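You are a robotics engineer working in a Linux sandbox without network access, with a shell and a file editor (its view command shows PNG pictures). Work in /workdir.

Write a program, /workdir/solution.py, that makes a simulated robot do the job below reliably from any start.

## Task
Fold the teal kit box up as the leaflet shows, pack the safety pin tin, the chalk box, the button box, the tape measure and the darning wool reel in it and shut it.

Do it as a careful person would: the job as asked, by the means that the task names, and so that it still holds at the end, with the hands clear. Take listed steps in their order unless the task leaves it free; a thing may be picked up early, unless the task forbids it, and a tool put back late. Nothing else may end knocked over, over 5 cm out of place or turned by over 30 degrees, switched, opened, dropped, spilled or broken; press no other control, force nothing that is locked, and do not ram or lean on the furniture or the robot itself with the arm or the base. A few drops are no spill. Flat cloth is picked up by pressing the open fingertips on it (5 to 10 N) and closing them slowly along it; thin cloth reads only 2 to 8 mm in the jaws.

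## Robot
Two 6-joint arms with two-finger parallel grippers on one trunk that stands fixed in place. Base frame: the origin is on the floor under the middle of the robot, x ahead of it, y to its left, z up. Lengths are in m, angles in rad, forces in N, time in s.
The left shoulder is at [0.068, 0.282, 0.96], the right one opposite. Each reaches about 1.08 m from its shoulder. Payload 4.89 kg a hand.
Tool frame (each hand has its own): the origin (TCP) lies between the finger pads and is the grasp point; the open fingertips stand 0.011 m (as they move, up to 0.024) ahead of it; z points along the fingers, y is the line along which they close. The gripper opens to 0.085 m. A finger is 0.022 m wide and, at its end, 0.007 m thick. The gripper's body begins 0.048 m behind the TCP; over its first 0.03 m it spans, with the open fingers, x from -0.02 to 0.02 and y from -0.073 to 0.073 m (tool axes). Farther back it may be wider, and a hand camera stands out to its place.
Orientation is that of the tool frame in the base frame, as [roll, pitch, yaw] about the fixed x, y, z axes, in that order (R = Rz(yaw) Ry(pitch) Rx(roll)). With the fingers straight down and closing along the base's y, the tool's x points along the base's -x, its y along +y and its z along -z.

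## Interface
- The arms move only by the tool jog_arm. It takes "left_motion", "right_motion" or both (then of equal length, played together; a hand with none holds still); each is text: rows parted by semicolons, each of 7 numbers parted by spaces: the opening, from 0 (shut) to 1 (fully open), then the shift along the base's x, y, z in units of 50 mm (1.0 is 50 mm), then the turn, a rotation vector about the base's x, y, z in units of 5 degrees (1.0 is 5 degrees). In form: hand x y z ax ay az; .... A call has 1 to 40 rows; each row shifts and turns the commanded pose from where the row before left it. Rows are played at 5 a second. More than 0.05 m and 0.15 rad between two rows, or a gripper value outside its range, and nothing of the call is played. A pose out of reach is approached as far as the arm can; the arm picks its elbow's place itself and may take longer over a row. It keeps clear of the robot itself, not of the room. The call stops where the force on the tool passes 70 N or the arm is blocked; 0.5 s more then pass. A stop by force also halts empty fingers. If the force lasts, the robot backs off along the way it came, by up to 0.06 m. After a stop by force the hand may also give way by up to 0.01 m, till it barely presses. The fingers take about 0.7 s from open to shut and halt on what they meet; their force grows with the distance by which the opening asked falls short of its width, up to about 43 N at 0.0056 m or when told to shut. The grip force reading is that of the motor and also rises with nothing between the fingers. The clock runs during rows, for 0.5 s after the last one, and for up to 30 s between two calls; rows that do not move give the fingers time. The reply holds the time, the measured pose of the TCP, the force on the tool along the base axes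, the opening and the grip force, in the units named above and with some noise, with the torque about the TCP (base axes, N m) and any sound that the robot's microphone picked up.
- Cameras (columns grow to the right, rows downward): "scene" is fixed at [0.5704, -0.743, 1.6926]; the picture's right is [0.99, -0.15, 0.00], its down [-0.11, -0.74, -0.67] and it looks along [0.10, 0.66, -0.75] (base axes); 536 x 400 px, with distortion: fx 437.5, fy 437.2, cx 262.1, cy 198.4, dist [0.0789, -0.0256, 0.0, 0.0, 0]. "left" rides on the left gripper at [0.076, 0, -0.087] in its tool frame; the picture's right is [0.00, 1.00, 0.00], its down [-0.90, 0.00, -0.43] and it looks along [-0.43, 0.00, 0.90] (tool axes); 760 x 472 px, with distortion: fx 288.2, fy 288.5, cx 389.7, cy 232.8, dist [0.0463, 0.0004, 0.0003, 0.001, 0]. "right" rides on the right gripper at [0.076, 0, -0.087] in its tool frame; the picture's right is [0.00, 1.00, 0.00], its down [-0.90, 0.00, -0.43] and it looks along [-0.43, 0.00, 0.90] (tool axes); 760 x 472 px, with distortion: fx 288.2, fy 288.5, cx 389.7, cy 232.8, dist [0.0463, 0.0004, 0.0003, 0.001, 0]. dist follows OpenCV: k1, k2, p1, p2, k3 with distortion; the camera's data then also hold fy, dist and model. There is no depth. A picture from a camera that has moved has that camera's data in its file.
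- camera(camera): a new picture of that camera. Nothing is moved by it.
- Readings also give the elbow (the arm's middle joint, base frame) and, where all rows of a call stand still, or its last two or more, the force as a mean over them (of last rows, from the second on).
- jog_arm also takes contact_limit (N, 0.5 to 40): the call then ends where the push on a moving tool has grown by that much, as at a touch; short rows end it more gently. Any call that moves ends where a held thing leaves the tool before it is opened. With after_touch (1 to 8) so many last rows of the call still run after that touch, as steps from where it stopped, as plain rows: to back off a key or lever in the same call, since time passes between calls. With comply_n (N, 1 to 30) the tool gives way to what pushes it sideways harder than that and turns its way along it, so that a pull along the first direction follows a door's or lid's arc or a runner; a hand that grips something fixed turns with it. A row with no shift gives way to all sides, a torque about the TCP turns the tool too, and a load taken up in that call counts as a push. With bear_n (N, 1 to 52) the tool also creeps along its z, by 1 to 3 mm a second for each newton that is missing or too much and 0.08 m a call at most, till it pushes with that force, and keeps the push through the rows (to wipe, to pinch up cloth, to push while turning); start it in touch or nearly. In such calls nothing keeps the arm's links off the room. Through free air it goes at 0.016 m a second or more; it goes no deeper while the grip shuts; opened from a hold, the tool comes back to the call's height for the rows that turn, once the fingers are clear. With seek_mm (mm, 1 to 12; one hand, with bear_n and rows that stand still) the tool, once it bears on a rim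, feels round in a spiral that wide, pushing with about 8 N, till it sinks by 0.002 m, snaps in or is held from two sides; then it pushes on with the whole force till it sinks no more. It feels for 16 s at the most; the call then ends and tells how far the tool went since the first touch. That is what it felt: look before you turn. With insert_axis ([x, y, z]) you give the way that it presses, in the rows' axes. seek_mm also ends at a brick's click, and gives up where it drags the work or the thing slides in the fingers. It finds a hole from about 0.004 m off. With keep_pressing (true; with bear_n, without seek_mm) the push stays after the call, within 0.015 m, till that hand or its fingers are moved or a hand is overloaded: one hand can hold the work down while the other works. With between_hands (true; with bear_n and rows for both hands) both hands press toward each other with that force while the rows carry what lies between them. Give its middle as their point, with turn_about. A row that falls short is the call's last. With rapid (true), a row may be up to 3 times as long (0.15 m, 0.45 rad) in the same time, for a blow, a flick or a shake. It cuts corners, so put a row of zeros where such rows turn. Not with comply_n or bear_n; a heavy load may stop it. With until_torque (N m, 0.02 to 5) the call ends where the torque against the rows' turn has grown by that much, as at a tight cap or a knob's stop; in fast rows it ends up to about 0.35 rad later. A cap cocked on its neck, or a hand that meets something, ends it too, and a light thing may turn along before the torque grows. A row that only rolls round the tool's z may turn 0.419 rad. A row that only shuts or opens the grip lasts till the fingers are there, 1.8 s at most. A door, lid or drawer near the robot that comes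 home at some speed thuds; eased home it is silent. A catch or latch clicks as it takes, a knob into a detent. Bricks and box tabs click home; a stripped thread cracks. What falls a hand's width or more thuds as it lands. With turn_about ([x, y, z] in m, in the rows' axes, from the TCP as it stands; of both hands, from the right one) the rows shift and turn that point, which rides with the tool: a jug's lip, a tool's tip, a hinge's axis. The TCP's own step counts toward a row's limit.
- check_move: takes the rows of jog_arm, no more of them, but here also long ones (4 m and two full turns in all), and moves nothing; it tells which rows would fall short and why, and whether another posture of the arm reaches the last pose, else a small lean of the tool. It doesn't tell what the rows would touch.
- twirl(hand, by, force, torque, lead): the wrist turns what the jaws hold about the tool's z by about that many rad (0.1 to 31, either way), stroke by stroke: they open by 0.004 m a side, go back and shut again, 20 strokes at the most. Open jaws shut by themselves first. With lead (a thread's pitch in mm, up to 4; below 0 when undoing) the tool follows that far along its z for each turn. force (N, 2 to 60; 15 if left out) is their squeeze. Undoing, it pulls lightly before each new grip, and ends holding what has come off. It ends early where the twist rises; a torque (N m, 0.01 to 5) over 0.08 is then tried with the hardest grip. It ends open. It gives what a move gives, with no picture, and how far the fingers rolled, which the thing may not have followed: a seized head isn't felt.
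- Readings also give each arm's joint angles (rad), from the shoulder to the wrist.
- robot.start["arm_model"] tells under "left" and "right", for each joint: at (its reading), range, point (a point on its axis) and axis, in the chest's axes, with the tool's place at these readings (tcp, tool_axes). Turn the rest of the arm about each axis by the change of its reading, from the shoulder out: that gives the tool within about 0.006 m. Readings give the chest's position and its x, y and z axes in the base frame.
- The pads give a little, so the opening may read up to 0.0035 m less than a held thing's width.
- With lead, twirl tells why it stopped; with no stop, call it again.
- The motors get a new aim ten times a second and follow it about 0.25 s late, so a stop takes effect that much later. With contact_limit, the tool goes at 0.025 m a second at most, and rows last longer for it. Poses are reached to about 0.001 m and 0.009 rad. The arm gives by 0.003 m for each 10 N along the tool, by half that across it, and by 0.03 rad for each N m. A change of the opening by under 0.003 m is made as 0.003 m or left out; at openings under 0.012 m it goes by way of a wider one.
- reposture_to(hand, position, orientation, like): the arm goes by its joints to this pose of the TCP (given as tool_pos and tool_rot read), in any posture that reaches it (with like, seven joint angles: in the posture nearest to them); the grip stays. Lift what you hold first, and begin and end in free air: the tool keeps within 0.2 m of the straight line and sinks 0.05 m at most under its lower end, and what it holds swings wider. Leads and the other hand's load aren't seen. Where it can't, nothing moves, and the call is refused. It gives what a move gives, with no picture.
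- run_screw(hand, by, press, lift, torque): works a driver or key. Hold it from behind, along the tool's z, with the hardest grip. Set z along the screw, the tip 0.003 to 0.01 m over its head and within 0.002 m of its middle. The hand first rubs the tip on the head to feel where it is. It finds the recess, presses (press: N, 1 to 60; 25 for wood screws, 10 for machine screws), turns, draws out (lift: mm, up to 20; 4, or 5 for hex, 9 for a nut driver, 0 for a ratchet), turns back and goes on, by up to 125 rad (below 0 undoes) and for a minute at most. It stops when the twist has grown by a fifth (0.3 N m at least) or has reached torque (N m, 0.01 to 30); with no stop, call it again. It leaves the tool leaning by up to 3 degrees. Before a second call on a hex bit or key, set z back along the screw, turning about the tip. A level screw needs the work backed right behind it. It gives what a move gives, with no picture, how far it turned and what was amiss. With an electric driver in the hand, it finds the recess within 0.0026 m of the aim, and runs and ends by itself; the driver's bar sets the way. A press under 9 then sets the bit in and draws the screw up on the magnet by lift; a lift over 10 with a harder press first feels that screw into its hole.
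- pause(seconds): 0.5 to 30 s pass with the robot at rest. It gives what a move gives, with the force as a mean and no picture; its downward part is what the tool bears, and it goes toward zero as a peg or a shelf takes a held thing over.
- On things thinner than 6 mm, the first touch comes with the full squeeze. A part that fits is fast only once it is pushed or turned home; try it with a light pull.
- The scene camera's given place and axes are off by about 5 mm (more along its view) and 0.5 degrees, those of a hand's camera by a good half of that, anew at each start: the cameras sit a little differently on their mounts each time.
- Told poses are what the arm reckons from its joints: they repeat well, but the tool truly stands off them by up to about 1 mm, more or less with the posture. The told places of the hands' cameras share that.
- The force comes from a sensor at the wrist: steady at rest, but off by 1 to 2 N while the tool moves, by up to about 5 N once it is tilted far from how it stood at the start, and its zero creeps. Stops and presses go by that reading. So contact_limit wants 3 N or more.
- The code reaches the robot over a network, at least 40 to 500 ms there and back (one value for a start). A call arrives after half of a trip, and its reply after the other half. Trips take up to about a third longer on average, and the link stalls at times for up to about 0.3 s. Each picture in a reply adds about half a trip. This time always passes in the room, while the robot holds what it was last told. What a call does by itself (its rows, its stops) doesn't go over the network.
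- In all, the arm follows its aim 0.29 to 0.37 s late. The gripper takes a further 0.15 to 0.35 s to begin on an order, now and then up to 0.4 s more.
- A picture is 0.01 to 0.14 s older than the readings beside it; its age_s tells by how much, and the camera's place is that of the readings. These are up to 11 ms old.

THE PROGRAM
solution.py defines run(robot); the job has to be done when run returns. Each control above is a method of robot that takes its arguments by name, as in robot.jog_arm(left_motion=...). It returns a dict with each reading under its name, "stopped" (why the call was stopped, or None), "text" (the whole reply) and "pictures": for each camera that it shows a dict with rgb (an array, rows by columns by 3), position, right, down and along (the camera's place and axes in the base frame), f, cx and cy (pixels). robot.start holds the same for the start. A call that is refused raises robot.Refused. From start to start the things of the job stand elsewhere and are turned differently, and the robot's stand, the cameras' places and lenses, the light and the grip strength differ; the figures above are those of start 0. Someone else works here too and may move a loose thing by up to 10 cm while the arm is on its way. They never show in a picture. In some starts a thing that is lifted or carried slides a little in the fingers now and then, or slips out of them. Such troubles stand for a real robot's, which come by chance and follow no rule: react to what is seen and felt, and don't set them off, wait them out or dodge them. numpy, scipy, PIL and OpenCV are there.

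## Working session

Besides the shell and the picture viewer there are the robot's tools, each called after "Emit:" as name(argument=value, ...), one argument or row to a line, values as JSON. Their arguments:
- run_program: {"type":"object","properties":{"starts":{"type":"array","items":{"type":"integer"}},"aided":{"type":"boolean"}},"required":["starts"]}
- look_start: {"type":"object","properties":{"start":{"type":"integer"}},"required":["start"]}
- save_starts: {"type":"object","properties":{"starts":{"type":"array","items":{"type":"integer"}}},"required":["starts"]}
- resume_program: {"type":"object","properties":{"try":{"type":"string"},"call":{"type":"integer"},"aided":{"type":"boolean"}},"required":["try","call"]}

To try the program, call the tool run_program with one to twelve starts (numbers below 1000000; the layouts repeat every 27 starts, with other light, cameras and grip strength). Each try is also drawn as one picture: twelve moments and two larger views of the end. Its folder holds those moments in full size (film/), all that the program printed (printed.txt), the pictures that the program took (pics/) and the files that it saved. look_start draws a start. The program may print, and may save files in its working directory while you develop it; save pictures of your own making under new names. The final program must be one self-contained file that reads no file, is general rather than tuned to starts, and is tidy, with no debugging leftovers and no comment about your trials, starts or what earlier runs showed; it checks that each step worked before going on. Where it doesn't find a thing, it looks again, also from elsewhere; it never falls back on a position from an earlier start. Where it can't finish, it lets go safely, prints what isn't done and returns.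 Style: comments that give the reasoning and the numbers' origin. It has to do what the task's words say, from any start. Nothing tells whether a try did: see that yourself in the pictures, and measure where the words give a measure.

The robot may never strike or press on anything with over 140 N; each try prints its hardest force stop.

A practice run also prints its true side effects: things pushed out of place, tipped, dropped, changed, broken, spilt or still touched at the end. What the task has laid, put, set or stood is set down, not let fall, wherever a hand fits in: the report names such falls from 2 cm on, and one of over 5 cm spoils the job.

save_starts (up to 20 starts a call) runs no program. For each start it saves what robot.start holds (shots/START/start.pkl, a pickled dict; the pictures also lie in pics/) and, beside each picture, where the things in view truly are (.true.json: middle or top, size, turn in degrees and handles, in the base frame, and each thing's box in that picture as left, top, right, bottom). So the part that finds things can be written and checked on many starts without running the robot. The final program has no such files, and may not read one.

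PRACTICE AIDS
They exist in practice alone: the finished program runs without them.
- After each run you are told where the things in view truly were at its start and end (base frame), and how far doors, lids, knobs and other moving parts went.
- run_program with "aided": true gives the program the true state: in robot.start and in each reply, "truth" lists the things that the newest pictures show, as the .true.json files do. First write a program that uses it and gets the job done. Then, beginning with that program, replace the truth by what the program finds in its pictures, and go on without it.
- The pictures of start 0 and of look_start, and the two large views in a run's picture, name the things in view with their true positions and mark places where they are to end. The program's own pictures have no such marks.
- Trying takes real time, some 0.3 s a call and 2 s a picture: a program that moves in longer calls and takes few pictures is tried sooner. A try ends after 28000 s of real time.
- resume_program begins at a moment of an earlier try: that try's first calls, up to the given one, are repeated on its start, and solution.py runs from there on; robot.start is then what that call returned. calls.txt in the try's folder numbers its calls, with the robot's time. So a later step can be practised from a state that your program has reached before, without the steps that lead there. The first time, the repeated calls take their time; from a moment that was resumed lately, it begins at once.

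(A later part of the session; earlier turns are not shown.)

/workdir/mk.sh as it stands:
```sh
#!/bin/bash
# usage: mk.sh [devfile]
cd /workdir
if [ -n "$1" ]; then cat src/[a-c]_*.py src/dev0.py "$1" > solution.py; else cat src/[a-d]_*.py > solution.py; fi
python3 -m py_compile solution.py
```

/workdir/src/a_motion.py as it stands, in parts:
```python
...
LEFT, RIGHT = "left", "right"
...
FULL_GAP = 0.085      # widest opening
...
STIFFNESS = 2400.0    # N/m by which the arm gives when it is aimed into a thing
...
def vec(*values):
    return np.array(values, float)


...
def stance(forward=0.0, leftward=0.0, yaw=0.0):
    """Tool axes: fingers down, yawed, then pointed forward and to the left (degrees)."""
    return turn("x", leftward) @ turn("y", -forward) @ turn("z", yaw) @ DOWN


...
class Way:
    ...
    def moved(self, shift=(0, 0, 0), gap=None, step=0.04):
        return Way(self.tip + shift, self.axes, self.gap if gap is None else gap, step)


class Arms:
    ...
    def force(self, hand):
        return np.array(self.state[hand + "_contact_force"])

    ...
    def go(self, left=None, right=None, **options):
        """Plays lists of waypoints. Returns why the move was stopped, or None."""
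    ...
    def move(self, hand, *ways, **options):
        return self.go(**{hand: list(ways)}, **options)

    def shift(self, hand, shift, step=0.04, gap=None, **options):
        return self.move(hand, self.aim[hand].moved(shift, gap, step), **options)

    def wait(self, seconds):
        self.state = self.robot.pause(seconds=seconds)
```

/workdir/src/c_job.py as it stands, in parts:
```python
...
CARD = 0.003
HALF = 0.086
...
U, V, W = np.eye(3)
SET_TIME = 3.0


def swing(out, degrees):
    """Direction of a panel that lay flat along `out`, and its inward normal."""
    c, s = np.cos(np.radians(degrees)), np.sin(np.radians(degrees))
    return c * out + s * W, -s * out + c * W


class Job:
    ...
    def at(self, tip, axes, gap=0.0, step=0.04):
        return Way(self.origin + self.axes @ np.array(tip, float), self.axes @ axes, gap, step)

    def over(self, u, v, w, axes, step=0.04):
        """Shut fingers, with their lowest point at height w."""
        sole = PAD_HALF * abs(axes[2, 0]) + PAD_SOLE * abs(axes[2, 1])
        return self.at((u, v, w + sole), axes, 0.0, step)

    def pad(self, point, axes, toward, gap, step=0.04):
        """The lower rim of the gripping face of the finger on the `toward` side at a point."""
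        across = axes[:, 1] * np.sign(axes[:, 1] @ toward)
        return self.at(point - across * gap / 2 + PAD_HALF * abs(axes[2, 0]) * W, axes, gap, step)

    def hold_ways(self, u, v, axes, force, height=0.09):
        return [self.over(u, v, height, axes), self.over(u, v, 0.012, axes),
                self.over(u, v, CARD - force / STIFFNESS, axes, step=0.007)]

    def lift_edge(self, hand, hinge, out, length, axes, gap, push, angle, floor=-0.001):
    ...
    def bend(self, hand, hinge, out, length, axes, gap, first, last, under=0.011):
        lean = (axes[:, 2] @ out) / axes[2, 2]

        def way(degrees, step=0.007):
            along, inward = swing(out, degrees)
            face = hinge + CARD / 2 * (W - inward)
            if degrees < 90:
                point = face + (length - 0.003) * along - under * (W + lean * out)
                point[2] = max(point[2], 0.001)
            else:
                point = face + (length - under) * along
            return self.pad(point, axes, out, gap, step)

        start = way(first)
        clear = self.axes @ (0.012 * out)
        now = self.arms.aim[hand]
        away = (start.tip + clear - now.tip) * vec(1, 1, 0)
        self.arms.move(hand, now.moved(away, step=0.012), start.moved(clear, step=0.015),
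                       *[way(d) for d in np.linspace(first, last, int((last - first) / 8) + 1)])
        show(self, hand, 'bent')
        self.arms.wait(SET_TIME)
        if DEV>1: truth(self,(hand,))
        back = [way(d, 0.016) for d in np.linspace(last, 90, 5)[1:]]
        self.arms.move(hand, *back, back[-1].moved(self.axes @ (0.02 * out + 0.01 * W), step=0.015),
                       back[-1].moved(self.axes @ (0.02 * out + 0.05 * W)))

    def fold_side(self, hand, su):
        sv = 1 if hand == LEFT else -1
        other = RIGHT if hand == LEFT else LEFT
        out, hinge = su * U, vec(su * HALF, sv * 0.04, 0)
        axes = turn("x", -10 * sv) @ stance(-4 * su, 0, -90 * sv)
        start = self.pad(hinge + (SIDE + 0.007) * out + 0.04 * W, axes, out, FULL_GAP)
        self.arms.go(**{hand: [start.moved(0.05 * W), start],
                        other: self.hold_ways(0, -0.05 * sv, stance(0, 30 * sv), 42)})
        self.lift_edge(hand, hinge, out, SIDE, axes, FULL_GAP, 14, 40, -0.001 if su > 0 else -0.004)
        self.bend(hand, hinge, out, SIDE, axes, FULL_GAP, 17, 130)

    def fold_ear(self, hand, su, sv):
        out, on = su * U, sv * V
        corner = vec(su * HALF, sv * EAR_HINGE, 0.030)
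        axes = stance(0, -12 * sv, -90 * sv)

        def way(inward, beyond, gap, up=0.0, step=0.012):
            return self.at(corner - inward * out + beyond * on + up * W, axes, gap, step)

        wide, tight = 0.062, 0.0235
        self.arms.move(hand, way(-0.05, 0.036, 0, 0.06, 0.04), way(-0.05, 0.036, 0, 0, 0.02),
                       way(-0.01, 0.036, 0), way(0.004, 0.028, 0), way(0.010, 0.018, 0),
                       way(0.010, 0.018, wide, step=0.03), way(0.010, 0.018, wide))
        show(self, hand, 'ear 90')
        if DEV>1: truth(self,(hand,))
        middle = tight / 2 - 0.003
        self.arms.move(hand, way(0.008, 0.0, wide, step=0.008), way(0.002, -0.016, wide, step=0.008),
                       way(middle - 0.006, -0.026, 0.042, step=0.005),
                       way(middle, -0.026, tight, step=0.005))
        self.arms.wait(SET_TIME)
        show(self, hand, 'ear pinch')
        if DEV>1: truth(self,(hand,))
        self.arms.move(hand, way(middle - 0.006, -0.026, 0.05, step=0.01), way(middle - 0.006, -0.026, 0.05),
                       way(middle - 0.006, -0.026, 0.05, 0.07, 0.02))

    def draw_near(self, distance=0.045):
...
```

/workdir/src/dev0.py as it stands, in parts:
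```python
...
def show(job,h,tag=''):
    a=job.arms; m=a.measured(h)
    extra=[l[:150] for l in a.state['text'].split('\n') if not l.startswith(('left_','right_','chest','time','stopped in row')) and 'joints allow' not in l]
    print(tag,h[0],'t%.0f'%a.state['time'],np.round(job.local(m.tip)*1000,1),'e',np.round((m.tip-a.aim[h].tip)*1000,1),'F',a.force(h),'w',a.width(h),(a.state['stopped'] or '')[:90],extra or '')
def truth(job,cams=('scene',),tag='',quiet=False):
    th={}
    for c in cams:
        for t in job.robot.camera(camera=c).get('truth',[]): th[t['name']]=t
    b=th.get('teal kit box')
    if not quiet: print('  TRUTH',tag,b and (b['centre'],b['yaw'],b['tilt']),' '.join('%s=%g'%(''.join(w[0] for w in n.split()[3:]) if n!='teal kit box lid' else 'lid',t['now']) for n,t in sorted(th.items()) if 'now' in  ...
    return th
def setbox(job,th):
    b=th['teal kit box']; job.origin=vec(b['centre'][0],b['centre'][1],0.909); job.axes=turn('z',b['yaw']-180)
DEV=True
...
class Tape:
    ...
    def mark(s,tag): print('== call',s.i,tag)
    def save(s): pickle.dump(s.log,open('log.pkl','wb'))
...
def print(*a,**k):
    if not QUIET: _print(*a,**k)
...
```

```bash
cd /workdir
python3 - <<'E'
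p='/workdir/src/c_job.py'; s=open(p).read()
s=s.replace("FULL_GAP, 17, 130)","FULL_GAP, 17, 162)")
s=s.replace("        show(self, hand, 'bent')\n        self.arms.wait(SET_TIME)\n        if DEV>1: truth(self,(hand,))","        self.arms.wait(SET_TIME)\n        show(self, hand, 'bent'); truth(self,(hand,))")
s=s.replace("wide, tight = 0.062, 0.0235","wide, tight = 0.062, 0.028")
s=s.replace("        show(self, hand, 'ear 90')\n        if DEV>1: truth(self,(hand,))\n","")
s=s.replace("        show(self, hand, 'ear pinch')\n        if DEV>1: truth(self,(hand,))\n","        truth(self,(hand,),'pinch')\n")
s+='''
    def curl_inner_wall(self):
        axes, hinge, length = stance(0, -4), vec(0, 0.143, 0), 0.055
        start = self.pad(hinge + (length + 0.007) * V + 0.04 * W, axes, V, FULL_GAP)
        self.arms.go([start.moved(0.06 * W), start],
                     [self.over(0, -0.03, CARD - 30 / STIFFNESS, stance(0, 20), 0.007)])
        self.lift_edge(LEFT, hinge, V, length, axes, FULL_GAP, 12, 70)
        self.arms.move(LEFT, self.arms.aim[LEFT].moved(self.axes @ (0.04 * V), step=0.012),
                       self.arms.aim[LEFT].moved(self.axes @ (0.045 * V + 0.03 * W), gap=0))

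    def roll_way(self, wall, top, inner, lean, reach=0.036, gap=None, clear=0.0, step=0.008):
        crease = vec(0, HALF, CARD / 2) + 0.053 * swing(V, wall)[0] + 0.008 * swing(V, wall + top)[0]
        along, inward = swing(V, wall + top + inner)
        axes = stance(0, -lean)
        back, up = -axes[:, 1], -axes[:, 2]
        corners = FINGER_END[:, :1] * back + FINGER_END[:, 1:] * up
        rim = crease + reach * along - CARD / 2 * inward - corners[np.argmax(corners @ inward)]
        overhang = (0.051 - reach) * max(0, np.sin(np.radians(90 - lean - wall - top - inner)))
        rim += (overhang + clear) * V
        if gap is None:
            gap = (HALF + CARD / 2 - rim[1]) / np.cos(np.radians(lean))
        return self.at(rim - back * gap / 2, axes, gap, step)
'''
s=s.replace("SET_TIME = 3.0\n","SET_TIME = 3.0\nFINGER_END = np.array([(0, 0), (0.004, 0), (0.0065, 0.0025), (0.0124, 0.0065)])\n")
open(p,'w').write(s)
E
cat > src/dev.py <<'E'
RESUME=('021_start0',3)
def dev(robot):
    j=Job(robot); a=j.arms
    setbox(j,{t['name']:t for t in robot.start['truth']})
    j.draw_near()
    setbox(j,truth(j)); robot.mark('slid')
    j.fold_side(LEFT,1); truth(j,('left',))
    a.shift(RIGHT,vec(0,-0.02,0.08))
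    j.fold_side(RIGHT,-1); setbox(j,truth(j,('right','scene'))); robot.mark('sides')
    a.shift(LEFT,vec(0,0,0.008))
    j.fold_ear(RIGHT,-1,-1)
    j.fold_ear(RIGHT,1,-1); robot.mark('back ears')
    H=stance(0,20)
    a.go([a.aim[LEFT].moved(vec(0,0.03,0.08)),a.aim[LEFT].moved(vec(0,0.1,0.1))],[a.aim[RIGHT].moved(gap=0),j.over(0,-0.05,0.1,H)])
    a.move(RIGHT,*j.hold_ways(0,-0.03,H,15))
    j.fold_ear(LEFT,1,1)
    j.fold_ear(LEFT,-1,1); setbox(j,truth(j,('scene','left'))); robot.mark('ears')
    j.curl_inner_wall(); truth(j,('left',)); robot.mark('curled')
E
./mk.sh src/dev.py
```

```text
(no output)
```

Emit:
resume_program(
  try="021_start0",
  call=3,
  aided=true,
)

```text
start 0: the program ran to its end; ended at 131 s after 53 calls; force stops 0; side effects: kit box is still touched; picture: runs/026_start0/film.png
truly, at the start (base frame, m): teal kit box middle [0.715, 0.031, 0.91], turned 180.0 degrees; safety pin tin middle [0.715, 0.325, 0.918], turned -86.0 degrees; teal kit box inside top [0.715, 0.03, 0.912], turned 180.0 degrees; chalk box middle [0.63, 0.325, 0.917], turned -93.0 degrees; button box middle [0.67, -0.405, 0.918], turned -85.0 degrees; tape measure middle [0.8, 0.325, 0.918], turned -90.0 degrees; darning wool reel middle [0.77, -0.405, 0.919], turned -90.0 degrees; teal kit box right lid wing middle [0.612, -0.193, 0.91], turned to 0.0 degrees (shut 90.0, open 0.0); teal kit box right back ear middle [0.602, -0.081, 0.91], turned to 0.0 degrees (shut 90.0, open 0.0); teal kit box lid middle [0.715, -0.19, 0.91], turned to 0.0 degrees (shut 90.0, open 0.0); teal kit box back wall middle [0.715, -0.082, 0.91], turned to -0.0 degrees (shut 90.0, open 0.0); teal kit box right side middle [0.602, 0.031, 0.91], turned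 to -0.0 degrees (shut 90.0, open 0.0); teal kit box right front ear middle [0.602, 0.144, 0.91], turned to -0.0 degrees (shut 90.0, open 0.0); black project board middle [0.715, -0.04, 0.904], turned -90.0 degrees; teal kit box lid flap middle [0.715, -0.293, 0.91], turned to 0.0 degrees (shut 90.0, open 0.0); teal kit box inner wall middle [0.715, 0.204, 0.91], turned to -0.0 degrees (shut 90.0, open 0.0)
truly, at the end (base frame, m): teal kit box middle [0.667, 0.03, 0.91], turned 180.0 degrees; safety pin tin middle [0.716, 0.325, 0.918], turned -86.0 degrees; teal kit box inside top [0.667, 0.028, 0.912], turned 180.0 degrees; chalk box middle [0.631, 0.325, 0.917], turned -93.0 degrees; button box middle [0.67, -0.405, 0.918], turned -85.0 degrees; tape measure middle [0.801, 0.325, 0.918], turned -90.0 degrees; darning wool reel middle [0.77, -0.405, 0.919], turned -90.0 degrees; black project board middle [0.716, -0.04, 0.904], turned -90.0 degrees; teal kit box back wall middle [0.666, -0.084, 0.91], turned to 0.1 degrees (shut 90.0, open 0.0); teal kit box right back ear middle [0.603, -0.057, 0.942], turned to 82.4 degrees (shut 90.0, open 0.0); teal kit box inner wall middle [0.668, 0.199, 0.924], turned to 21.5 degrees (shut 90.0, open 0.0); teal kit box left side middle [0.76, 0.029, 0.936], turned to 75.8 degrees (shut 90.0, open 0.0); teal kit box wall top middle [0.668, 0.173, 0.911], turned to 6.9 degrees (shut 90.0, open 0.0); teal kit box right side middle [0.575, 0.03, 0.936], turned to 78.2 degrees (shut 90.0, open 0.0); teal kit box left back ear middle [0.754, -0.083, 0.937], turned to 10.6 degrees (shut 90.0, open 0.0); teal kit box front wall middle [0.667, 0.143, 0.91], turned to -0.0 degrees (shut 90.0, open 0.0)
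truly, parts that move: teal kit box right lid wing turns from 90 (shut) to 0 (open) degrees: 0 at the start, 0 to 0 on the way, 0 at the end; teal kit box right back ear turns from 90 (shut) to 0 (open) degrees: 0 at the start, -53.9 to 144.8 on the way, 82.4 at the end; teal kit box lid turns from 90 (shut) to 0 (open) degrees: 0 at the start, 0 to 0 on the way, -0 at the end; teal kit box back wall turns from 90 (shut) to 0 (open) degrees: -0 at the start, -14.5 to 0.1 on the way, 0.1 at the end; teal kit box right side turns from 90 (shut) to 0 (open) degrees: -0 at the start, -0 to 153.6 on the way, 78.2 at the end; teal kit box right front ear turns from 90 (shut) to 0 (open) degrees: -0 at the start, -53.9 to 146 on the way, 83.6 at the end; teal kit box lid flap turns from 90 (shut) to 0 (open) degrees: 0 at the start, 0 to 0 on the way, 0 at the end; teal kit box inner wall turns from 90 (shut) to 0 (open) degrees: -0 at the start, -0 to 50 on the way, 21.5 at the end
  TRUTH  ([0.67, 0.03, 0.91], -180.0, 0) fw=0 iw=0 lbe=0 lfe=0 llw=-0 ls=0 lid=0 lf=0 wt=-0
== call 3 slid
push 6.6 l t14 [95.6 40.8  4.3] e [2.  0.3 0.5] F [6.7 0.  1.2] w 0.085  
push 14.7 l t14 [95.2 41.1  4.1] e [4.1 0.6 0.3] F [14.8 -0.3  0.4] w 0.085  
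lifted l t17 [84.1 41.5 35.4] e [3.1 1.  0.7] F [10.6  1.5  1. ] w 0.085  
bent l t28 [ 6.  41.2 27.1] e [2.9 0.7 6.1] F [ 6.4 -0.6 10.7] w 0.085  
  TRUTH  ([0.669, 0.03, 0.91], -179.0, 0) bw=0 fw=0 lbe=-33.8 lfe=-33.9 ls=148.4 rbe=0 rs=0 wt=-0
  TRUTH  ([0.669, 0.03, 0.91], -179.0, 0) bw=0 fw=0 lbe=-13.6 lfe=-13.6 ls=84.4 lid=-0 rbe=0 rs=0
push 11.9 r t39 [-97.1 -40.8   0.8] e [-3.5 -0.3 -0. ] F [-13.3  -1.    2.6] w 0.085  
lifted r t42 [-85.4 -40.6  34.2] e [-2.5 -0.1  0.9] F [-11.   -0.9   2.4] w 0.085  
bent r t52 [ -3.3 -40.1  25. ] e [-0.1  0.4  4. ] F [-4.4  1.5  8.1] w 0.085  
  TRUTH  ([0.671, 0.03, 0.91], -179.0, 0) bw=0.1 fw=0.1 lfe=-13.6 ls=84.3 rbe=-53.9 rfe=-53.9 rs=153.6 wt=-0
  TRUTH  ([0.671, 0.03, 0.91], -179.0, 0) bw=0.1 fw=0.1 iw=0 lfe=-13.6 ls=84.3 rbe=-24.7 rfe=-24.7 rs=86.1 wt=-0
== call 24 sides
  TRUTH pinch ([0.671, 0.03, 0.91], -179.0, 0) bw=0 fw=0.1 iw=0 lfe=-13.6 ls=84.3 rbe=144.6 rfe=-24.7 rlw=0 rs=89.5 wt=-0
  TRUTH pinch ([0.668, 0.03, 0.91], 179.0, 0) bw=0 fw=1 iw=0 lbe=10.6 lfe=-13.6 ls=84.5 rbe=82.5 rfe=-24.7 rs=76.9 wt=-0
== call 35 back ears
  TRUTH pinch ([0.667, 0.03, 0.91], 180.0, 0) bw=0 fw=-0 iw=0.1 lbe=10.6 lfe=145.6 ls=85.4 lid=-0 rbe=82.4 rs=76.9 wt=0.2
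  TRUTH pinch ([0.667, 0.03, 0.91], 180.0, 0) bw=0 fw=-0 iw=0.1 lbe=10.6 lfe=83.2 ls=75.8 rbe=82.4 rfe=145.9 rs=92 wt=0.2
  TRUTH  ([0.667, 0.03, 0.91], 180.0, 0) bw=0 fw=-0 lbe=10.6 lfe=83.2 ls=75.8 rbe=82.4 rfe=83.7 rs=78.2
== call 49 ears
push 7.8 l t124 [ -0.2 154.4   2.9] e [-0.2  2.7  0.9] F [-1.2  7.5  2.7] w 0.085  
push 12.2 l t124 [ -0.2 154.2   2.7] e [-0.2  4.   0.7] F [-1.5 11.9  2.4] w 0.085  
lifted l t128 [ -0.4 120.6  51.7] e [-0.4  1.6  2.1] F [-1.6  5.3  5.4] w 0.085  
  TRUTH  ([0.667, 0.03, 0.91], 180.0, 0) bw=0.1 fw=-0 iw=21.5 lbe=10.6 ls=75.8 rbe=82.4 rs=78.2 wt=6.9
== call 56 curled
== call 56 end
```

```bash
cd /workdir
python3 - <<'E'
s=open('src/dev.py').read()
s=s.replace("RESUME=('021_start0',3)","RESUME=('026_start0',56)")
s+='''    R=j.roll_way
    w0=R(0,6,20,25,gap=0,clear=0.008)
    a.move(LEFT,w0.moved(vec(0,0.005,0.05)),w0.moved(step=0.015),R(0,15,30,25,gap=0),R(20,20,35,25,gap=0),R(35,18,35,25,gap=0.01),R(50,18,35,25,gap=0.02),R(70,18,35,25,gap=0.04))
    robot.mark('A70'); truth(j,('left','right'))
    for seq in ([(86,18,35,25,.036,.05)],[(88,25,45,25,.034,.05)],[(90,35,55,25,.032)],[(90,45,60,22,.032)],[(90,55,65,20,.032)],[(90,70,80,10,.032)],[(90,85,85,3,.032)]):
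        a.move(LEFT,*[R(*q) for q in seq]); show(j,LEFT,seq[-1][:3]); truth(j,('left','right'))
        if np.linalg.norm(a.force(LEFT))>25: break
'''
open('src/dev.py','w').write(s)
E
./mk.sh src/dev.py
```

```text
(no output)
```

Emit:
resume_program(
  try="026_start0",
  call=56,
  aided=true,
)

```text
start 0: the program ran to its end; ended at 147 s after 21 calls; force stops 0; side effects: kit box is still touched; kit box front is still touched; kit box inner is still touched; picture: runs/027_start0/film.png
truly, at the start (base frame, m): teal kit box middle [0.715, 0.031, 0.91], turned 180.0 degrees; safety pin tin middle [0.715, 0.325, 0.918], turned -86.0 degrees; teal kit box inside top [0.715, 0.03, 0.912], turned 180.0 degrees; chalk box middle [0.63, 0.325, 0.917], turned -93.0 degrees; button box middle [0.67, -0.405, 0.918], turned -85.0 degrees; tape measure middle [0.8, 0.325, 0.918], turned -90.0 degrees; darning wool reel middle [0.77, -0.405, 0.919], turned -90.0 degrees; teal kit box right lid wing middle [0.612, -0.193, 0.91], turned to 0.0 degrees (shut 90.0, open 0.0); teal kit box right back ear middle [0.602, -0.081, 0.91], turned to 0.0 degrees (shut 90.0, open 0.0); teal kit box lid middle [0.715, -0.19, 0.91], turned to 0.0 degrees (shut 90.0, open 0.0); teal kit box back wall middle [0.715, -0.082, 0.91], turned to -0.0 degrees (shut 90.0, open 0.0); teal kit box right side middle [0.602, 0.031, 0.91], turned to -0.0 degrees (shut 90.0, open 0.0); teal kit box right front ear middle [0.602, 0.144, 0.91], turned to -0.0 degrees (shut 90.0, open 0.0); black project board middle [0.715, -0.04, 0.904], turned -90.0 degrees; teal kit box lid flap middle [0.715, -0.293, 0.91], turned to 0.0 degrees (shut 90.0, open 0.0); teal kit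 box inner wall middle [0.715, 0.204, 0.91], turned to -0.0 degrees (shut 90.0, open 0.0)
truly, at the end (base frame, m): teal kit box middle [0.666, 0.03, 0.91], turned 179.0 degrees; safety pin tin middle [0.716, 0.325, 0.918], turned -86.0 degrees; teal kit box inside top [0.666, 0.028, 0.912], turned 179.0 degrees; chalk box middle [0.631, 0.325, 0.917], turned -93.0 degrees; button box middle [0.67, -0.405, 0.918], turned -85.0 degrees; tape measure middle [0.801, 0.325, 0.918], turned -90.0 degrees; darning wool reel middle [0.77, -0.405, 0.919], turned -90.0 degrees; teal kit box wall top middle [0.667, 0.116, 0.967], turned to 12.4 degrees (shut 90.0, open 0.0); teal kit box inner wall middle [0.667, 0.092, 0.958], turned to 105.9 degrees (shut 90.0, open 0.0); teal kit box front wall middle [0.667, 0.117, 0.937], turned to 89.6 degrees (shut 90.0, open 0.0); black project board middle [0.715, -0.04, 0.904], turned -90.0 degrees; teal kit box left front ear middle [0.728, 0.113, 0.941], turned to 89.5 degrees (shut 90.0, open 0.0); teal kit box right front ear middle [0.605, 0.114, 0.941], turned to 89.5 degrees (shut 90.0, open 0.0); teal kit box back wall middle [0.665, -0.083, 0.91], turned to 0.1 degrees (shut 90.0, open 0.0); teal kit box right back ear middle [0.604, -0.057, 0.941], turned to 82.4 degrees (shut 90.0, open 0.0); teal kit box left side middle [0.757, 0.029, 0.937], turned to 81.5 degrees (shut 90.0, open 0.0)
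truly, parts that move: teal kit box right lid wing turns from 90 (shut) to 0 (open) degrees: 0 at the start, 0 to 0 on the way, 0 at the end; teal kit box right back ear turns from 90 (shut) to 0 (open) degrees: 0 at the start, -53.9 to 144.8 on the way, 82.4 at the end; teal kit box lid turns from 90 (shut) to 0 (open) degrees: 0 at the start, 0 to 0 on the way, -0 at the end; teal kit box back wall turns from 90 (shut) to 0 (open) degrees: -0 at the start, -14.5 to 0.1 on the way, 0.1 at the end; teal kit box right side turns from 90 (shut) to 0 (open) degrees: -0 at the start, -0 to 153.6 on the way, 78.2 at the end; teal kit box right front ear turns from 90 (shut) to 0 (open) degrees: -0 at the start, -53.9 to 146 on the way, 89.5 at the end; teal kit box lid flap turns from 90 (shut) to 0 (open) degrees: 0 at the start, 0 to 0 on the way, 0 at the end; teal kit box inner wall turns from 90 (shut) to 0 (open) degrees: -0 at the start, -0 to 105.9 on the way, 105.9 at the end
  TRUTH  ([0.667, 0.03, 0.91], 180.0, 0) bw=0.1 fw=-0 iw=21.5 lbe=10.6 ls=75.8 rbe=82.4 rs=78.2 wt=6.9
== call 56 curled
== call 57 A70
  TRUTH  ([0.666, 0.03, 0.91], 180.0, 0) bw=0.1 fw=72.9 iw=33.7 lfe=84.4 ls=75.8 rbe=82.4 rfe=85.1 wt=14.4
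(86, 18, 35) l t138 [-0.1 88.9 75.2] e [-0.1  1.   0.6] F [0.4 1.5 0.2] w 0.0503  
  TRUTH  ([0.666, 0.03, 0.91], 180.0, 0) bw=0.1 fw=86.6 iw=35.6 lfe=88.6 ls=75.8 rbe=82.4 rfe=88.7 wt=14.8
(88, 25, 45) l t139 [-0.  77.6 67.4] e [-0.   1.1  2. ] F [3.  3.2 2.5] w 0.0503  
  TRUTH  ([0.666, 0.03, 0.91], 180.0, 0) bw=0.1 fw=91.4 iw=45.1 lfe=94.3 ls=76.4 rbe=82.4 rfe=95 wt=15.5
(90, 35, 55) l t141 [-0.3 69.5 55.8] e [-0.3  1.1  2.2] F [1.  2.4 2. ] w 0.0429  
  TRUTH  ([0.666, 0.03, 0.91], 180.0, 0) bw=0.1 fw=91.1 iw=69.4 lfe=93.3 ls=77.8 rbe=82.4 rfe=93.4 wt=14.6
(90, 45, 60) l t142 [-0.4 68.5 51. ] e [-0.4  0.2  5.5] F [-2.5  3.4  9.2] w 0.0433  
  TRUTH  ([0.666, 0.03, 0.91], 180.0, 0) bw=0.1 fw=91 iw=79.5 lfe=92.8 ls=78.6 rbe=82.4 rfe=92.9 wt=14.2
(90, 55, 65) l t144 [-0.2 69.9 45.8] e [-0.2  0.7  8. ] F [-4.9  2.3 14.5] w 0.0402  
  TRUTH  ([0.666, 0.03, 0.91], 179.0, 0) bw=0.1 fw=90.8 iw=90.5 lfe=91.8 ls=79.8 rbe=82.4 rfe=91.8 wt=13.6
(90, 70, 80) l t146 [-0.3 72.2 43.6] e [-0.3 -2.2 15.7] F [-5.6 -4.3 30.2] w 0.032  
  TRUTH  ([0.666, 0.03, 0.91], 179.0, 0) bw=0.1 fw=89.6 iw=105.7 lfe=89.5 ls=81.5 rbe=82.4 rfe=89.5 wt=12.4
== call 77 end
```

```bash
cd /workdir && python3 - <<'E'
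from PIL import Image
import glob,numpy as np
fs=sorted(glob.glob('/workdir/runs/027_start0/pics/*right.png')); gs=sorted(glob.glob('/workdir/runs/027_start0/pics/*left.png'))
ims=[np.clip(np.array(Image.open(f).convert('RGB')).astype(float)*1.5,0,255).astype(np.uint8) for f in (fs[-1],gs[-1])]
Image.fromarray(np.hstack(ims)).save('/workdir/v/a.png')
E
```

```text
(no output)
```

View /workdir/v/a.png

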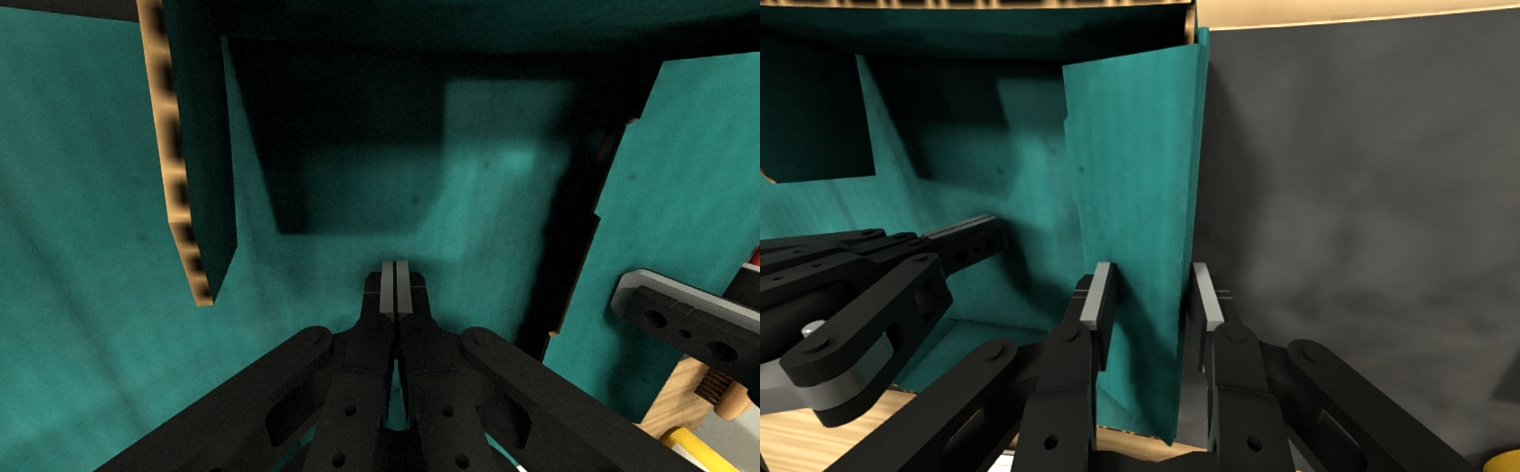

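```bash
cd /workdir && python3 - <<'E'
s=open('src/dev.py').read()
s=s.replace("RESUME=('026_start0',56)","RESUME=('027_start0',74)")
s=s.replace(",[(90,70,80,10,.032)],[(90,85,85,3,.032)]):","):")
s+='''    robot.mark('195')
    for q in [(90,20,95,15,.038),(90,25,105,12,.038),(90,35,110,8,.038),(90,50,105,5,.038),(90,70,95,2,.036),(90,90,90,0,.034)]:
        a.move(LEFT,R(*q)); show(j,LEFT,q[:3]); print(a.state['left_finger_force'],a.state['left_ft_torque']); truth(j,('left','right'))
        if np.linalg.norm(a.force(LEFT))>50: break
'''
open('src/dev.py','w').write(s)
E
./mk.sh src/dev.py
```

```text
(no output)
```

Emit:
resume_program(
  try="027_start0",
  call=74,
  aided=true,
)

```text
start 0: the program ran to its end; ended at 155 s after 18 calls; force stops 0; side effects: kit box is still touched; kit box front is still touched; kit box inner is still touched; picture: runs/028_start0/film.png
truly, at the start (base frame, m): teal kit box middle [0.715, 0.031, 0.91], turned 180.0 degrees; safety pin tin middle [0.715, 0.325, 0.918], turned -86.0 degrees; teal kit box inside top [0.715, 0.03, 0.912], turned 180.0 degrees; chalk box middle [0.63, 0.325, 0.917], turned -93.0 degrees; button box middle [0.67, -0.405, 0.918], turned -85.0 degrees; tape measure middle [0.8, 0.325, 0.918], turned -90.0 degrees; darning wool reel middle [0.77, -0.405, 0.919], turned -90.0 degrees; teal kit box right lid wing middle [0.612, -0.193, 0.91], turned to 0.0 degrees (shut 90.0, open 0.0); teal kit box right back ear middle [0.602, -0.081, 0.91], turned to 0.0 degrees (shut 90.0, open 0.0); teal kit box lid middle [0.715, -0.19, 0.91], turned to 0.0 degrees (shut 90.0, open 0.0); teal kit box back wall middle [0.715, -0.082, 0.91], turned to -0.0 degrees (shut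 90.0, open 0.0); teal kit box right side middle [0.602, 0.031, 0.91], turned to -0.0 degrees (shut 90.0, open 0.0); teal kit box right front ear middle [0.602, 0.144, 0.91], turned to -0.0 degrees (shut 90.0, open 0.0); black project board middle [0.715, -0.04, 0.904], turned -90.0 degrees; teal kit box lid flap middle [0.715, -0.293, 0.91], turned to 0.0 degrees (shut 90.0, open 0.0); teal kit box inner wall middle [0.715, 0.204, 0.91], turned to -0.0 degrees (shut 90.0, open 0.0)
truly, at the end (base frame, m): teal kit box middle [0.666, 0.03, 0.91], turned 179.0 degrees; safety pin tin middle [0.716, 0.325, 0.918], turned -86.0 degrees; teal kit box inside top [0.666, 0.028, 0.912], turned 179.0 degrees; chalk box middle [0.631, 0.325, 0.917], turned -93.0 degrees; button box middle [0.67, -0.405, 0.918], turned -85.0 degrees; tape measure middle [0.801, 0.325, 0.918], turned -90.0 degrees; darning wool reel middle [0.77, -0.405, 0.919], turned -90.0 degrees; teal kit box wall top middle [0.667, 0.114, 0.966], turned to 47.2 degrees (shut 90.0, open 0.0); teal kit box inner wall middle [0.667, 0.107, 0.942], turned to 123.4 degrees (shut 90.0, open 0.0); teal kit box front wall middle [0.667, 0.116, 0.937], turned to 90.4 degrees (shut 90.0, open 0.0); black project board middle [0.715, -0.04, 0.904], turned -90.0 degrees; teal kit box right front ear middle [0.608, 0.114, 0.938], turned to 89.9 degrees (shut 90.0, open 0.0); teal kit box back wall middle [0.665, -0.083, 0.91], turned to 0.1 degrees (shut 90.0, open 0.0); teal kit box right back ear middle [0.606, -0.056, 0.938], turned to 82.4 degrees (shut 90.0, open 0.0); teal kit box left side middle [0.754, 0.029, 0.937], turned to 87.0 degrees (shut 90.0, open 0.0); teal kit box right side middle [0.578, 0.031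, 0.937], turned to 87.0 degrees (shut 90.0, open 0.0)
truly, parts that move: teal kit box right lid wing turns from 90 (shut) to 0 (open) degrees: 0 at the start, 0 to 0 on the way, 0 at the end; teal kit box right back ear turns from 90 (shut) to 0 (open) degrees: 0 at the start, 0 to 82.4 on the way, 82.4 at the end; teal kit box lid turns from 90 (shut) to 0 (open) degrees: 0 at the start, 0 to 0 on the way, 0 at the end; teal kit box back wall turns from 90 (shut) to 0 (open) degrees: -0 at the start, -0 to 0.1 on the way, 0.1 at the end; teal kit box right side turns from 90 (shut) to 0 (open) degrees: -0 at the start, -0 to 87 on the way, 87 at the end; teal kit box right front ear turns from 90 (shut) to 0 (open) degrees: -0 at the start, -0 to 95 on the way, 89.9 at the end; teal kit box lid flap turns from 90 (shut) to 0 (open) degrees: 0 at the start, 0 to 0 on the way, 0 at the end; teal kit box inner wall turns from 90 (shut) to 0 (open) degrees: -0 at the start, -0 to 123.5 on the way, 123.4 at the end
  TRUTH  ([0.666, 0.03, 0.91], 179.0, 0) bw=0.1 fw=90.8 iw=90.5 lfe=91.8 ls=79.8 rbe=82.4 rfe=91.8 wt=13.6
== call 74 195
(90, 20, 95) l t146 [-0.1 68.2 46. ] e [-0.1  0.4  4. ] F [-1.8  0.9  8.1] w 0.0402  
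2.0 [-0.18, 0.14, -0.08]
  TRUTH  ([0.666, 0.03, 0.91], 179.0, 0) bw=0.1 fw=90.7 iw=91.5 lfe=91.9 ls=80.5 rbe=82.4 rfe=91.9 wt=15.5
(90, 25, 105) l t147 [-0.  70.2 42.5] e [-0.   0.2  7.8] F [-1.   1.  14.5] w 0.0351  
3.4 [-0.42, 0.19, -0.06]
  TRUTH  ([0.666, 0.03, 0.91], 179.0, 0) bw=0.1 fw=90.7 iw=99.1 lfe=91.6 ls=81.5 rbe=82.4 rfe=91.6 wt=17
(90, 35, 110) l t149 [ 0.  72.6 38.8] e [ 0.  -0.3 10. ] F [-2.6  0.  20.9] w 0.0316  
11.2 [-0.17, 0.13, -0.04]
  TRUTH  ([0.666, 0.03, 0.91], 179.0, 0) bw=0.1 fw=89.3 iw=107.1 lfe=89.5 ls=82.7 rbe=82.4 rfe=89.5 wt=19.6
(90, 50, 105) l t151 [ 0.1 74.  35.4] e [ 0.1 -1.  10.7] F [-2.8 -2.7 21.1] w 0.0285  
19.0 [-0.04, 0.15, -0.17]
  TRUTH  ([0.666, 0.03, 0.91], 179.0, 0) bw=0.1 fw=89.4 iw=113 lfe=89.5 ls=84 rbe=82.4 rfe=89.5 wt=23
(90, 70, 95) l t152 [-0.1 76.5 33.2] e [-0.1 -1.1 10.7] F [-2.4 -0.3 20.2] w 0.0238  
20.7 [-0.04, 0.1, -0.22]
  TRUTH  ([0.666, 0.03, 0.91], 179.0, 0) bw=0.1 fw=89.5 iw=116.6 lfe=89.5 ls=85.3 rbe=82.4 rfe=89.5 wt=30.5
(90, 90, 90) l t154 [-0.  80.8 27.4] e [-0.  -1.2  6.9] F [-1.8 -1.5 14.5] w 0.0144  
15.6 [-0.03, 0.15, -0.15]
  TRUTH  ([0.666, 0.03, 0.91], 179.0, 0) bw=0.1 fw=90.4 iw=123.5 lfe=89.9 ls=87 rbe=82.4 rfe=89.9 wt=46.8
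== call 92 end
```

```bash
cd /workdir && python3 - <<'E'
s=open('src/dev.py').read()
s=s.replace("RESUME=('027_start0',74)","RESUME=('028_start0',92)")
s+='''    ax=stance()
    for g,w in [(.008,.018),(0.0,.018),(0.0,.012)]:
        a.move(LEFT,j.at((0,.082,w),ax,g,0.004)); a.wait(0.5); show(j,LEFT,(g,w)); print(a.state['left_finger_force']); truth(j,('left','right'))
    a.move(LEFT,j.at((0,.082,.02),ax,0,0.004),j.at((0,.082,.02),ax,0.03,0.006),j.at((0,.082,.02),ax,0.03)); show(j,LEFT,'open'); truth(j,('left','right'))
'''
open('src/dev.py','w').write(s)
E
./mk.sh src/dev.py
```

```text
(no output)
```

Emit:
resume_program(
  try="028_start0",
  call=92,
  aided=true,
)

```text
start 0: the program ran to its end; ended at 170 s after 15 calls; force stops 0; side effects: kit box is still touched; kit box inner is still touched; picture: runs/029_start0/film.png
truly, at the start (base frame, m): teal kit box middle [0.715, 0.031, 0.91], turned 180.0 degrees; safety pin tin middle [0.715, 0.325, 0.918], turned -86.0 degrees; teal kit box inside top [0.715, 0.03, 0.912], turned 180.0 degrees; chalk box middle [0.63, 0.325, 0.917], turned -93.0 degrees; button box middle [0.67, -0.405, 0.918], turned -85.0 degrees; tape measure middle [0.8, 0.325, 0.918], turned -90.0 degrees; darning wool reel middle [0.77, -0.405, 0.919], turned -90.0 degrees; teal kit box right lid wing middle [0.612, -0.193, 0.91], turned to 0.0 degrees (shut 90.0, open 0.0); teal kit box right back ear middle [0.602, -0.081, 0.91], turned to 0.0 degrees (shut 90.0, open 0.0); teal kit box lid middle [0.715, -0.19, 0.91], turned to 0.0 degrees (shut 90.0, open 0.0); teal kit box back wall middle [0.715, -0.082, 0.91], turned to -0.0 degrees (shut 90.0, open 0.0); teal kit box right side middle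 [0.602, 0.031, 0.91], turned to -0.0 degrees (shut 90.0, open 0.0); teal kit box right front ear middle [0.602, 0.144, 0.91], turned to -0.0 degrees (shut 90.0, open 0.0); black project board middle [0.715, -0.04, 0.904], turned -90.0 degrees; teal kit box lid flap middle [0.715, -0.293, 0.91], turned to 0.0 degrees (shut 90.0, open 0.0); teal kit box inner wall middle [0.715, 0.204, 0.91], turned to -0.0 degrees (shut 90.0, open 0.0)
truly, at the end (base frame, m): teal kit box middle [0.666, 0.03, 0.91], turned 179.0 degrees; safety pin tin middle [0.716, 0.325, 0.918], turned -86.0 degrees; teal kit box inside top [0.666, 0.028, 0.912], turned 179.0 degrees; chalk box middle [0.631, 0.325, 0.917], turned -93.0 degrees; button box middle [0.67, -0.405, 0.918], turned -85.0 degrees; tape measure middle [0.801, 0.325, 0.918], turned -90.0 degrees; darning wool reel middle [0.77, -0.405, 0.919], turned -90.0 degrees; teal kit box inner wall middle [0.667, 0.103, 0.943], turned to 108.9 degrees (shut 90.0, open 0.0); teal kit box wall top middle [0.667, 0.115, 0.966], turned to 51.2 degrees (shut 90.0, open 0.0); teal kit box front wall middle [0.667, 0.117, 0.937], turned to 89.0 degrees (shut 90.0, open 0.0); teal kit box right front ear middle [0.608, 0.114, 0.938], turned to 89.5 degrees (shut 90.0, open 0.0); black project board middle [0.715, -0.04, 0.904], turned -90.0 degrees; teal kit box back wall middle [0.664, -0.083, 0.91], turned to 0.1 degrees (shut 90.0, open 0.0); teal kit box right back ear middle [0.606, -0.056, 0.938], turned to 82.4 degrees (shut 90.0, open 0.0); teal kit box left side middle [0.753, 0.029, 0.937], turned to 87.8 degrees (shut 90.0, open 0.0); teal kit box right side middle [0.578, 0.031, 0.937], turned to 87.9 degrees (shut 90.0,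 open 0.0)
truly, parts that move: teal kit box right lid wing turns from 90 (shut) to 0 (open) degrees: 0 at the start, 0 to 0 on the way, 0 at the end; teal kit box right back ear turns from 90 (shut) to 0 (open) degrees: 0 at the start, 0 to 82.4 on the way, 82.4 at the end; teal kit box lid turns from 90 (shut) to 0 (open) degrees: 0 at the start, 0 to 0 on the way, 0 at the end; teal kit box back wall turns from 90 (shut) to 0 (open) degrees: -0 at the start, -0 to 0.1 on the way, 0.1 at the end; teal kit box right side turns from 90 (shut) to 0 (open) degrees: -0 at the start, -0 to 87.9 on the way, 87.9 at the end; teal kit box right front ear turns from 90 (shut) to 0 (open) degrees: -0 at the start, -0 to 91.9 on the way, 89.5 at the end; teal kit box lid flap turns from 90 (shut) to 0 (open) degrees: 0 at the start, 0 to 0 on the way, 0 at the end; teal kit box inner wall turns from 90 (shut) to 0 (open) degrees: -0 at the start, -0 to 123.5 on the way, 108.9 at the end
  TRUTH  ([0.666, 0.03, 0.91], 179.0, 0) bw=0.1 fw=90.4 iw=123.5 lfe=89.9 ls=87 rbe=82.4 rfe=89.9 wt=46.8
(0.008, 0.018) l t157 [ 0.3 83.3 23.5] e [0.3 1.3 5.5] F [-1.   3.5 12.2] w 0.0094  
22.1
  TRUTH  ([0.666, 0.03, 0.91], 179.0, 0) bw=0.1 fw=90.5 iw=120.4 lfe=90 ls=87.7 rbe=82.4 rfe=90 rs=87.7 wt=59
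(0.0, 0.018) l t164 [ 0.1 83.1 23.7] e [0.1 1.1 5.7] F [-0.9  4.1 12.1] w 0.0094  
21.9
  TRUTH  ([0.666, 0.03, 0.91], 179.0, 0) bw=0.1 fw=90.5 iw=119.7 lfe=90 ls=87.9 rbe=82.4 rfe=90 wt=59.8
(0.0, 0.012) l t167 [ 0.1 83.1 23.7] e [ 0.1  1.1 11.7] F [-3.1  5.5 24.2] w 0.0094  
22.5
  TRUTH  ([0.666, 0.03, 0.91], 179.0, 0) bw=0.1 fw=90.5 iw=119.2 lfe=90 ls=87.9 rbe=82.4 rfe=90 wt=60.3
open l t169 [ 0.  82.  20.6] e [0.  0.  0.6] F [-0.7 -1.3  0.6] w 0.0308  
  TRUTH  ([0.666, 0.03, 0.91], 179.0, 0) bw=0.1 fw=89 iw=108.9 lfe=89.5 ls=87.8 rbe=82.4 rfe=89.5 rs=87.9 wt=51.2
== call 107 end
```

```bash
cd /workdir && python3 - <<'E'
s=open('src/dev.py').read()
s=s.replace("RESUME=('028_start0',92)","RESUME=('029_start0',107)")
s+='''    a.move(LEFT,j.at((0,.082,.075),ax,0.03,0.02),j.at((0,.080,.075),ax,0.0),j.at((0,.080,.075),ax,0.0),j.at((0,.080,.075),ax,0.0),j.at((0,.080,.064),ax,0.0))
    for w in (.055,.050,.045,.040,.035):
        a.move(LEFT,j.at((0,.0795,w),ax,0,0.004)); show(j,LEFT,w); truth(j,('left','right'))
    a.move(LEFT,j.at((0,.08,.09),ax,0,0.01)); truth(j,('left','right'))
'''
open('src/dev.py','w').write(s)
E
./mk.sh src/dev.py
```

```text
(no output)
```

Emit:
resume_program(
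  try="029_start0",
  call=107,
  aided=true,
)

```text
start 0: the program ran to its end; ended at 180 s after 19 calls; force stops 0; side effects: kit box is still touched; picture: runs/030_start0/film.png
truly, at the start (base frame, m): teal kit box middle [0.715, 0.031, 0.91], turned 180.0 degrees; safety pin tin middle [0.715, 0.325, 0.918], turned -86.0 degrees; teal kit box inside top [0.715, 0.03, 0.912], turned 180.0 degrees; chalk box middle [0.63, 0.325, 0.917], turned -93.0 degrees; button box middle [0.67, -0.405, 0.918], turned -85.0 degrees; tape measure middle [0.8, 0.325, 0.918], turned -90.0 degrees; darning wool reel middle [0.77, -0.405, 0.919], turned -90.0 degrees; teal kit box right lid wing middle [0.612, -0.193, 0.91], turned to 0.0 degrees (shut 90.0, open 0.0); teal kit box right back ear middle [0.602, -0.081, 0.91], turned to 0.0 degrees (shut 90.0, open 0.0); teal kit box lid middle [0.715, -0.19, 0.91], turned to 0.0 degrees (shut 90.0, open 0.0); teal kit box back wall middle [0.715, -0.082, 0.91], turned to -0.0 degrees (shut 90.0, open 0.0); teal kit box right side middle [0.602, 0.031, 0.91], turned to -0.0 degrees (shut 90.0, open 0.0); teal kit box right front ear middle [0.602, 0.144, 0.91], turned to -0.0 degrees (shut 90.0, open 0.0); black project board middle [0.715, -0.04, 0.904], turned -90.0 degrees; teal kit box lid flap middle [0.715, -0.293, 0.91], turned to 0.0 degrees (shut 90.0, open 0.0); teal kit box inner wall middle [0.715, 0.204, 0.91], turned to -0.0 degrees (shut 90.0, open 0.0)
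truly, at the end (base frame, m): teal kit box middle [0.666, 0.03, 0.91], turned 179.0 degrees; safety pin tin middle [0.716, 0.325, 0.918], turned -86.0 degrees; teal kit box inside top [0.666, 0.029, 0.912], turned 179.0 degrees; chalk box middle [0.631, 0.325, 0.917], turned -93.0 degrees; button box middle [0.67, -0.405, 0.918], turned -85.0 degrees; tape measure middle [0.801, 0.325, 0.918], turned -90.0 degrees; darning wool reel middle [0.77, -0.405, 0.919], turned -90.0 degrees; teal kit box inner wall middle [0.667, 0.126, 0.969], turned to 70.4 degrees (shut 90.0, open 0.0); black project board middle [0.715, -0.04, 0.904], turned -90.0 degrees; teal kit box wall top middle [0.667, 0.15, 0.955], turned to 33.9 degrees (shut 90.0, open 0.0); teal kit box back wall middle [0.664, -0.083, 0.91], turned to 0.1 degrees (shut 90.0, open 0.0); teal kit box right back ear middle [0.606, -0.056, 0.938], turned to 82.4 degrees (shut 90.0, open 0.0); teal kit box left side middle [0.755, 0.029, 0.937], turned to 84.8 degrees (shut 90.0, open 0.0); teal kit box front wall middle [0.667, 0.133, 0.931], turned to 51.7 degrees (shut 90.0, open 0.0); teal kit box right side middle [0.578, 0.031, 0.937], turned to 86.8 degrees (shut 90.0, open 0.0); teal kit box left front ear middle [0.727, 0.116, 0.939], turned to 83.3 degrees (shut 90.0, open 0.0)
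truly, parts that move: teal kit box right lid wing turns from 90 (shut) to 0 (open) degrees: 0 at the start, 0 to 0 on the way, 0 at the end; teal kit box right back ear turns from 90 (shut) to 0 (open) degrees: 0 at the start, 0 to 82.4 on the way, 82.4 at the end; teal kit box lid turns from 90 (shut) to 0 (open) degrees: 0 at the start, 0 to 0 on the way, 0 at the end; teal kit box back wall turns from 90 (shut) to 0 (open) degrees: -0 at the start, -0 to 0.1 on the way, 0.1 at the end; teal kit box right side turns from 90 (shut) to 0 (open) degrees: -0 at the start, -0 to 87.9 on the way, 86.8 at the end; teal kit box right front ear turns from 90 (shut) to 0 (open) degrees: -0 at the start, -0 to 90 on the way, 87.7 at the end; teal kit box lid flap turns from 90 (shut) to 0 (open) degrees: 0 at the start, 0 to 0 on the way, 0 at the end; teal kit box inner wall turns from 90 (shut) to 0 (open) degrees: -0 at the start, -0 to 123.5 on the way, 70.4 at the end
  TRUTH  ([0.666, 0.03, 0.91], 179.0, 0) bw=0.1 fw=89 iw=108.9 lfe=89.5 ls=87.8 rbe=82.4 rfe=89.5 rs=87.9 wt=51.2
0.055 l t173 [-0.4 79.1 59.2] e [-0.4 -0.4  4.2] F [-2.9 -0.7  9.2] w 0.0  
  TRUTH  ([0.666, 0.03, 0.91], 179.0, 0) bw=0.1 fw=52.1 iw=82 lfe=85.5 ls=87.2 rbe=82.4 rfe=85.2 rs=87.2 wt=35.6
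0.05 l t174 [-0.2 78.4 57.9] e [-0.2 -1.1  7.9] F [-1.6 -2.2 15.2] w 0.0  
  TRUTH  ([0.666, 0.03, 0.91], 179.0, 0) bw=0.1 fw=52.4 iw=83.8 lfe=86.3 ls=88.6 rbe=82.4 rfe=86.2 wt=35.6
0.045 l t176 [-0.3 77.6 55.9] e [-0.3 -1.9 10.9] F [-2.8 -4.1 20.7] w 0.0  
  TRUTH  ([0.666, 0.03, 0.91], 179.0, 0) bw=0.1 fw=52.9 iw=85.9 lfe=87.6 ls=90.2 rbe=82.4 rfe=87.6 wt=35.6
0.04 l t177 [-0.4 77.7 55.7] e [-0.4 -1.8 15.7] F [-4.4 -2.5 30.3] w 0.0  
  TRUTH  ([0.666, 0.03, 0.91], 179.0, 0) bw=0.1 fw=52.8 iw=86 lfe=87.6 ls=90.3 rbe=82.4 rfe=87.6 wt=35.6
0.035 l t178 [-0.4 77.7 55.7] e [-0.4 -1.8 20.7] F [-6.2 -1.8 40.7] w 0.0  
  TRUTH  ([0.666, 0.03, 0.91], 179.0, 0) bw=0.1 fw=52.9 iw=86.7 lfe=87.7 ls=90.4 rbe=82.4 rfe=87.7 wt=35
  TRUTH  ([0.666, 0.03, 0.91], 179.0, 0) bw=0.1 fw=51.7 iw=70.4 lfe=83.3 ls=84.8 rbe=82.4 rs=86.8 wt=33.9
== call 126 end
```

```bash
cd /workdir
python3 - <<'E'
s=open('src/dev.py').read()
s=s.replace("RESUME=('029_start0',107)","RESUME=('027_start0',57)")
i=s.index("    robot.mark('A70')")
s=s[:i]+'''    robot.mark('A70')
    def P(A,B,C,lean,s,F,gap=None):
        w=R(A,B,C,lean,s,gap,step=0.005); n=j.axes@swing(V,A+B+C)[1]; z=w.axes[:,2]
        f=F*n; d=(f@z)*z/2400+(f-(f@z)*z)/4500
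        return w.moved(d,step=0.005)
    for q in [(75,15,35,25,.012,3,.02),(88,15,45,25,.010,6,.02),(90,30,50,25,.010,15,.02),(90,50,50,25,.010,18,.02),(90,70,50,25,.010,18,.02),(90,90,50,22,.010,18),(90,90,60,15,.016,15),(90,90,75,7,.028,10),(90,90,90,0,.034,8,.0125)]:
        a.move(LEFT,P(*q)); show(j,LEFT,q[:3]); truth(j,('left','right'))
        if np.linalg.norm(a.force(LEFT))>50: break
'''
open('src/dev.py','w').write(s)
E
./mk.sh src/dev.py
```

```text
(no output)
```

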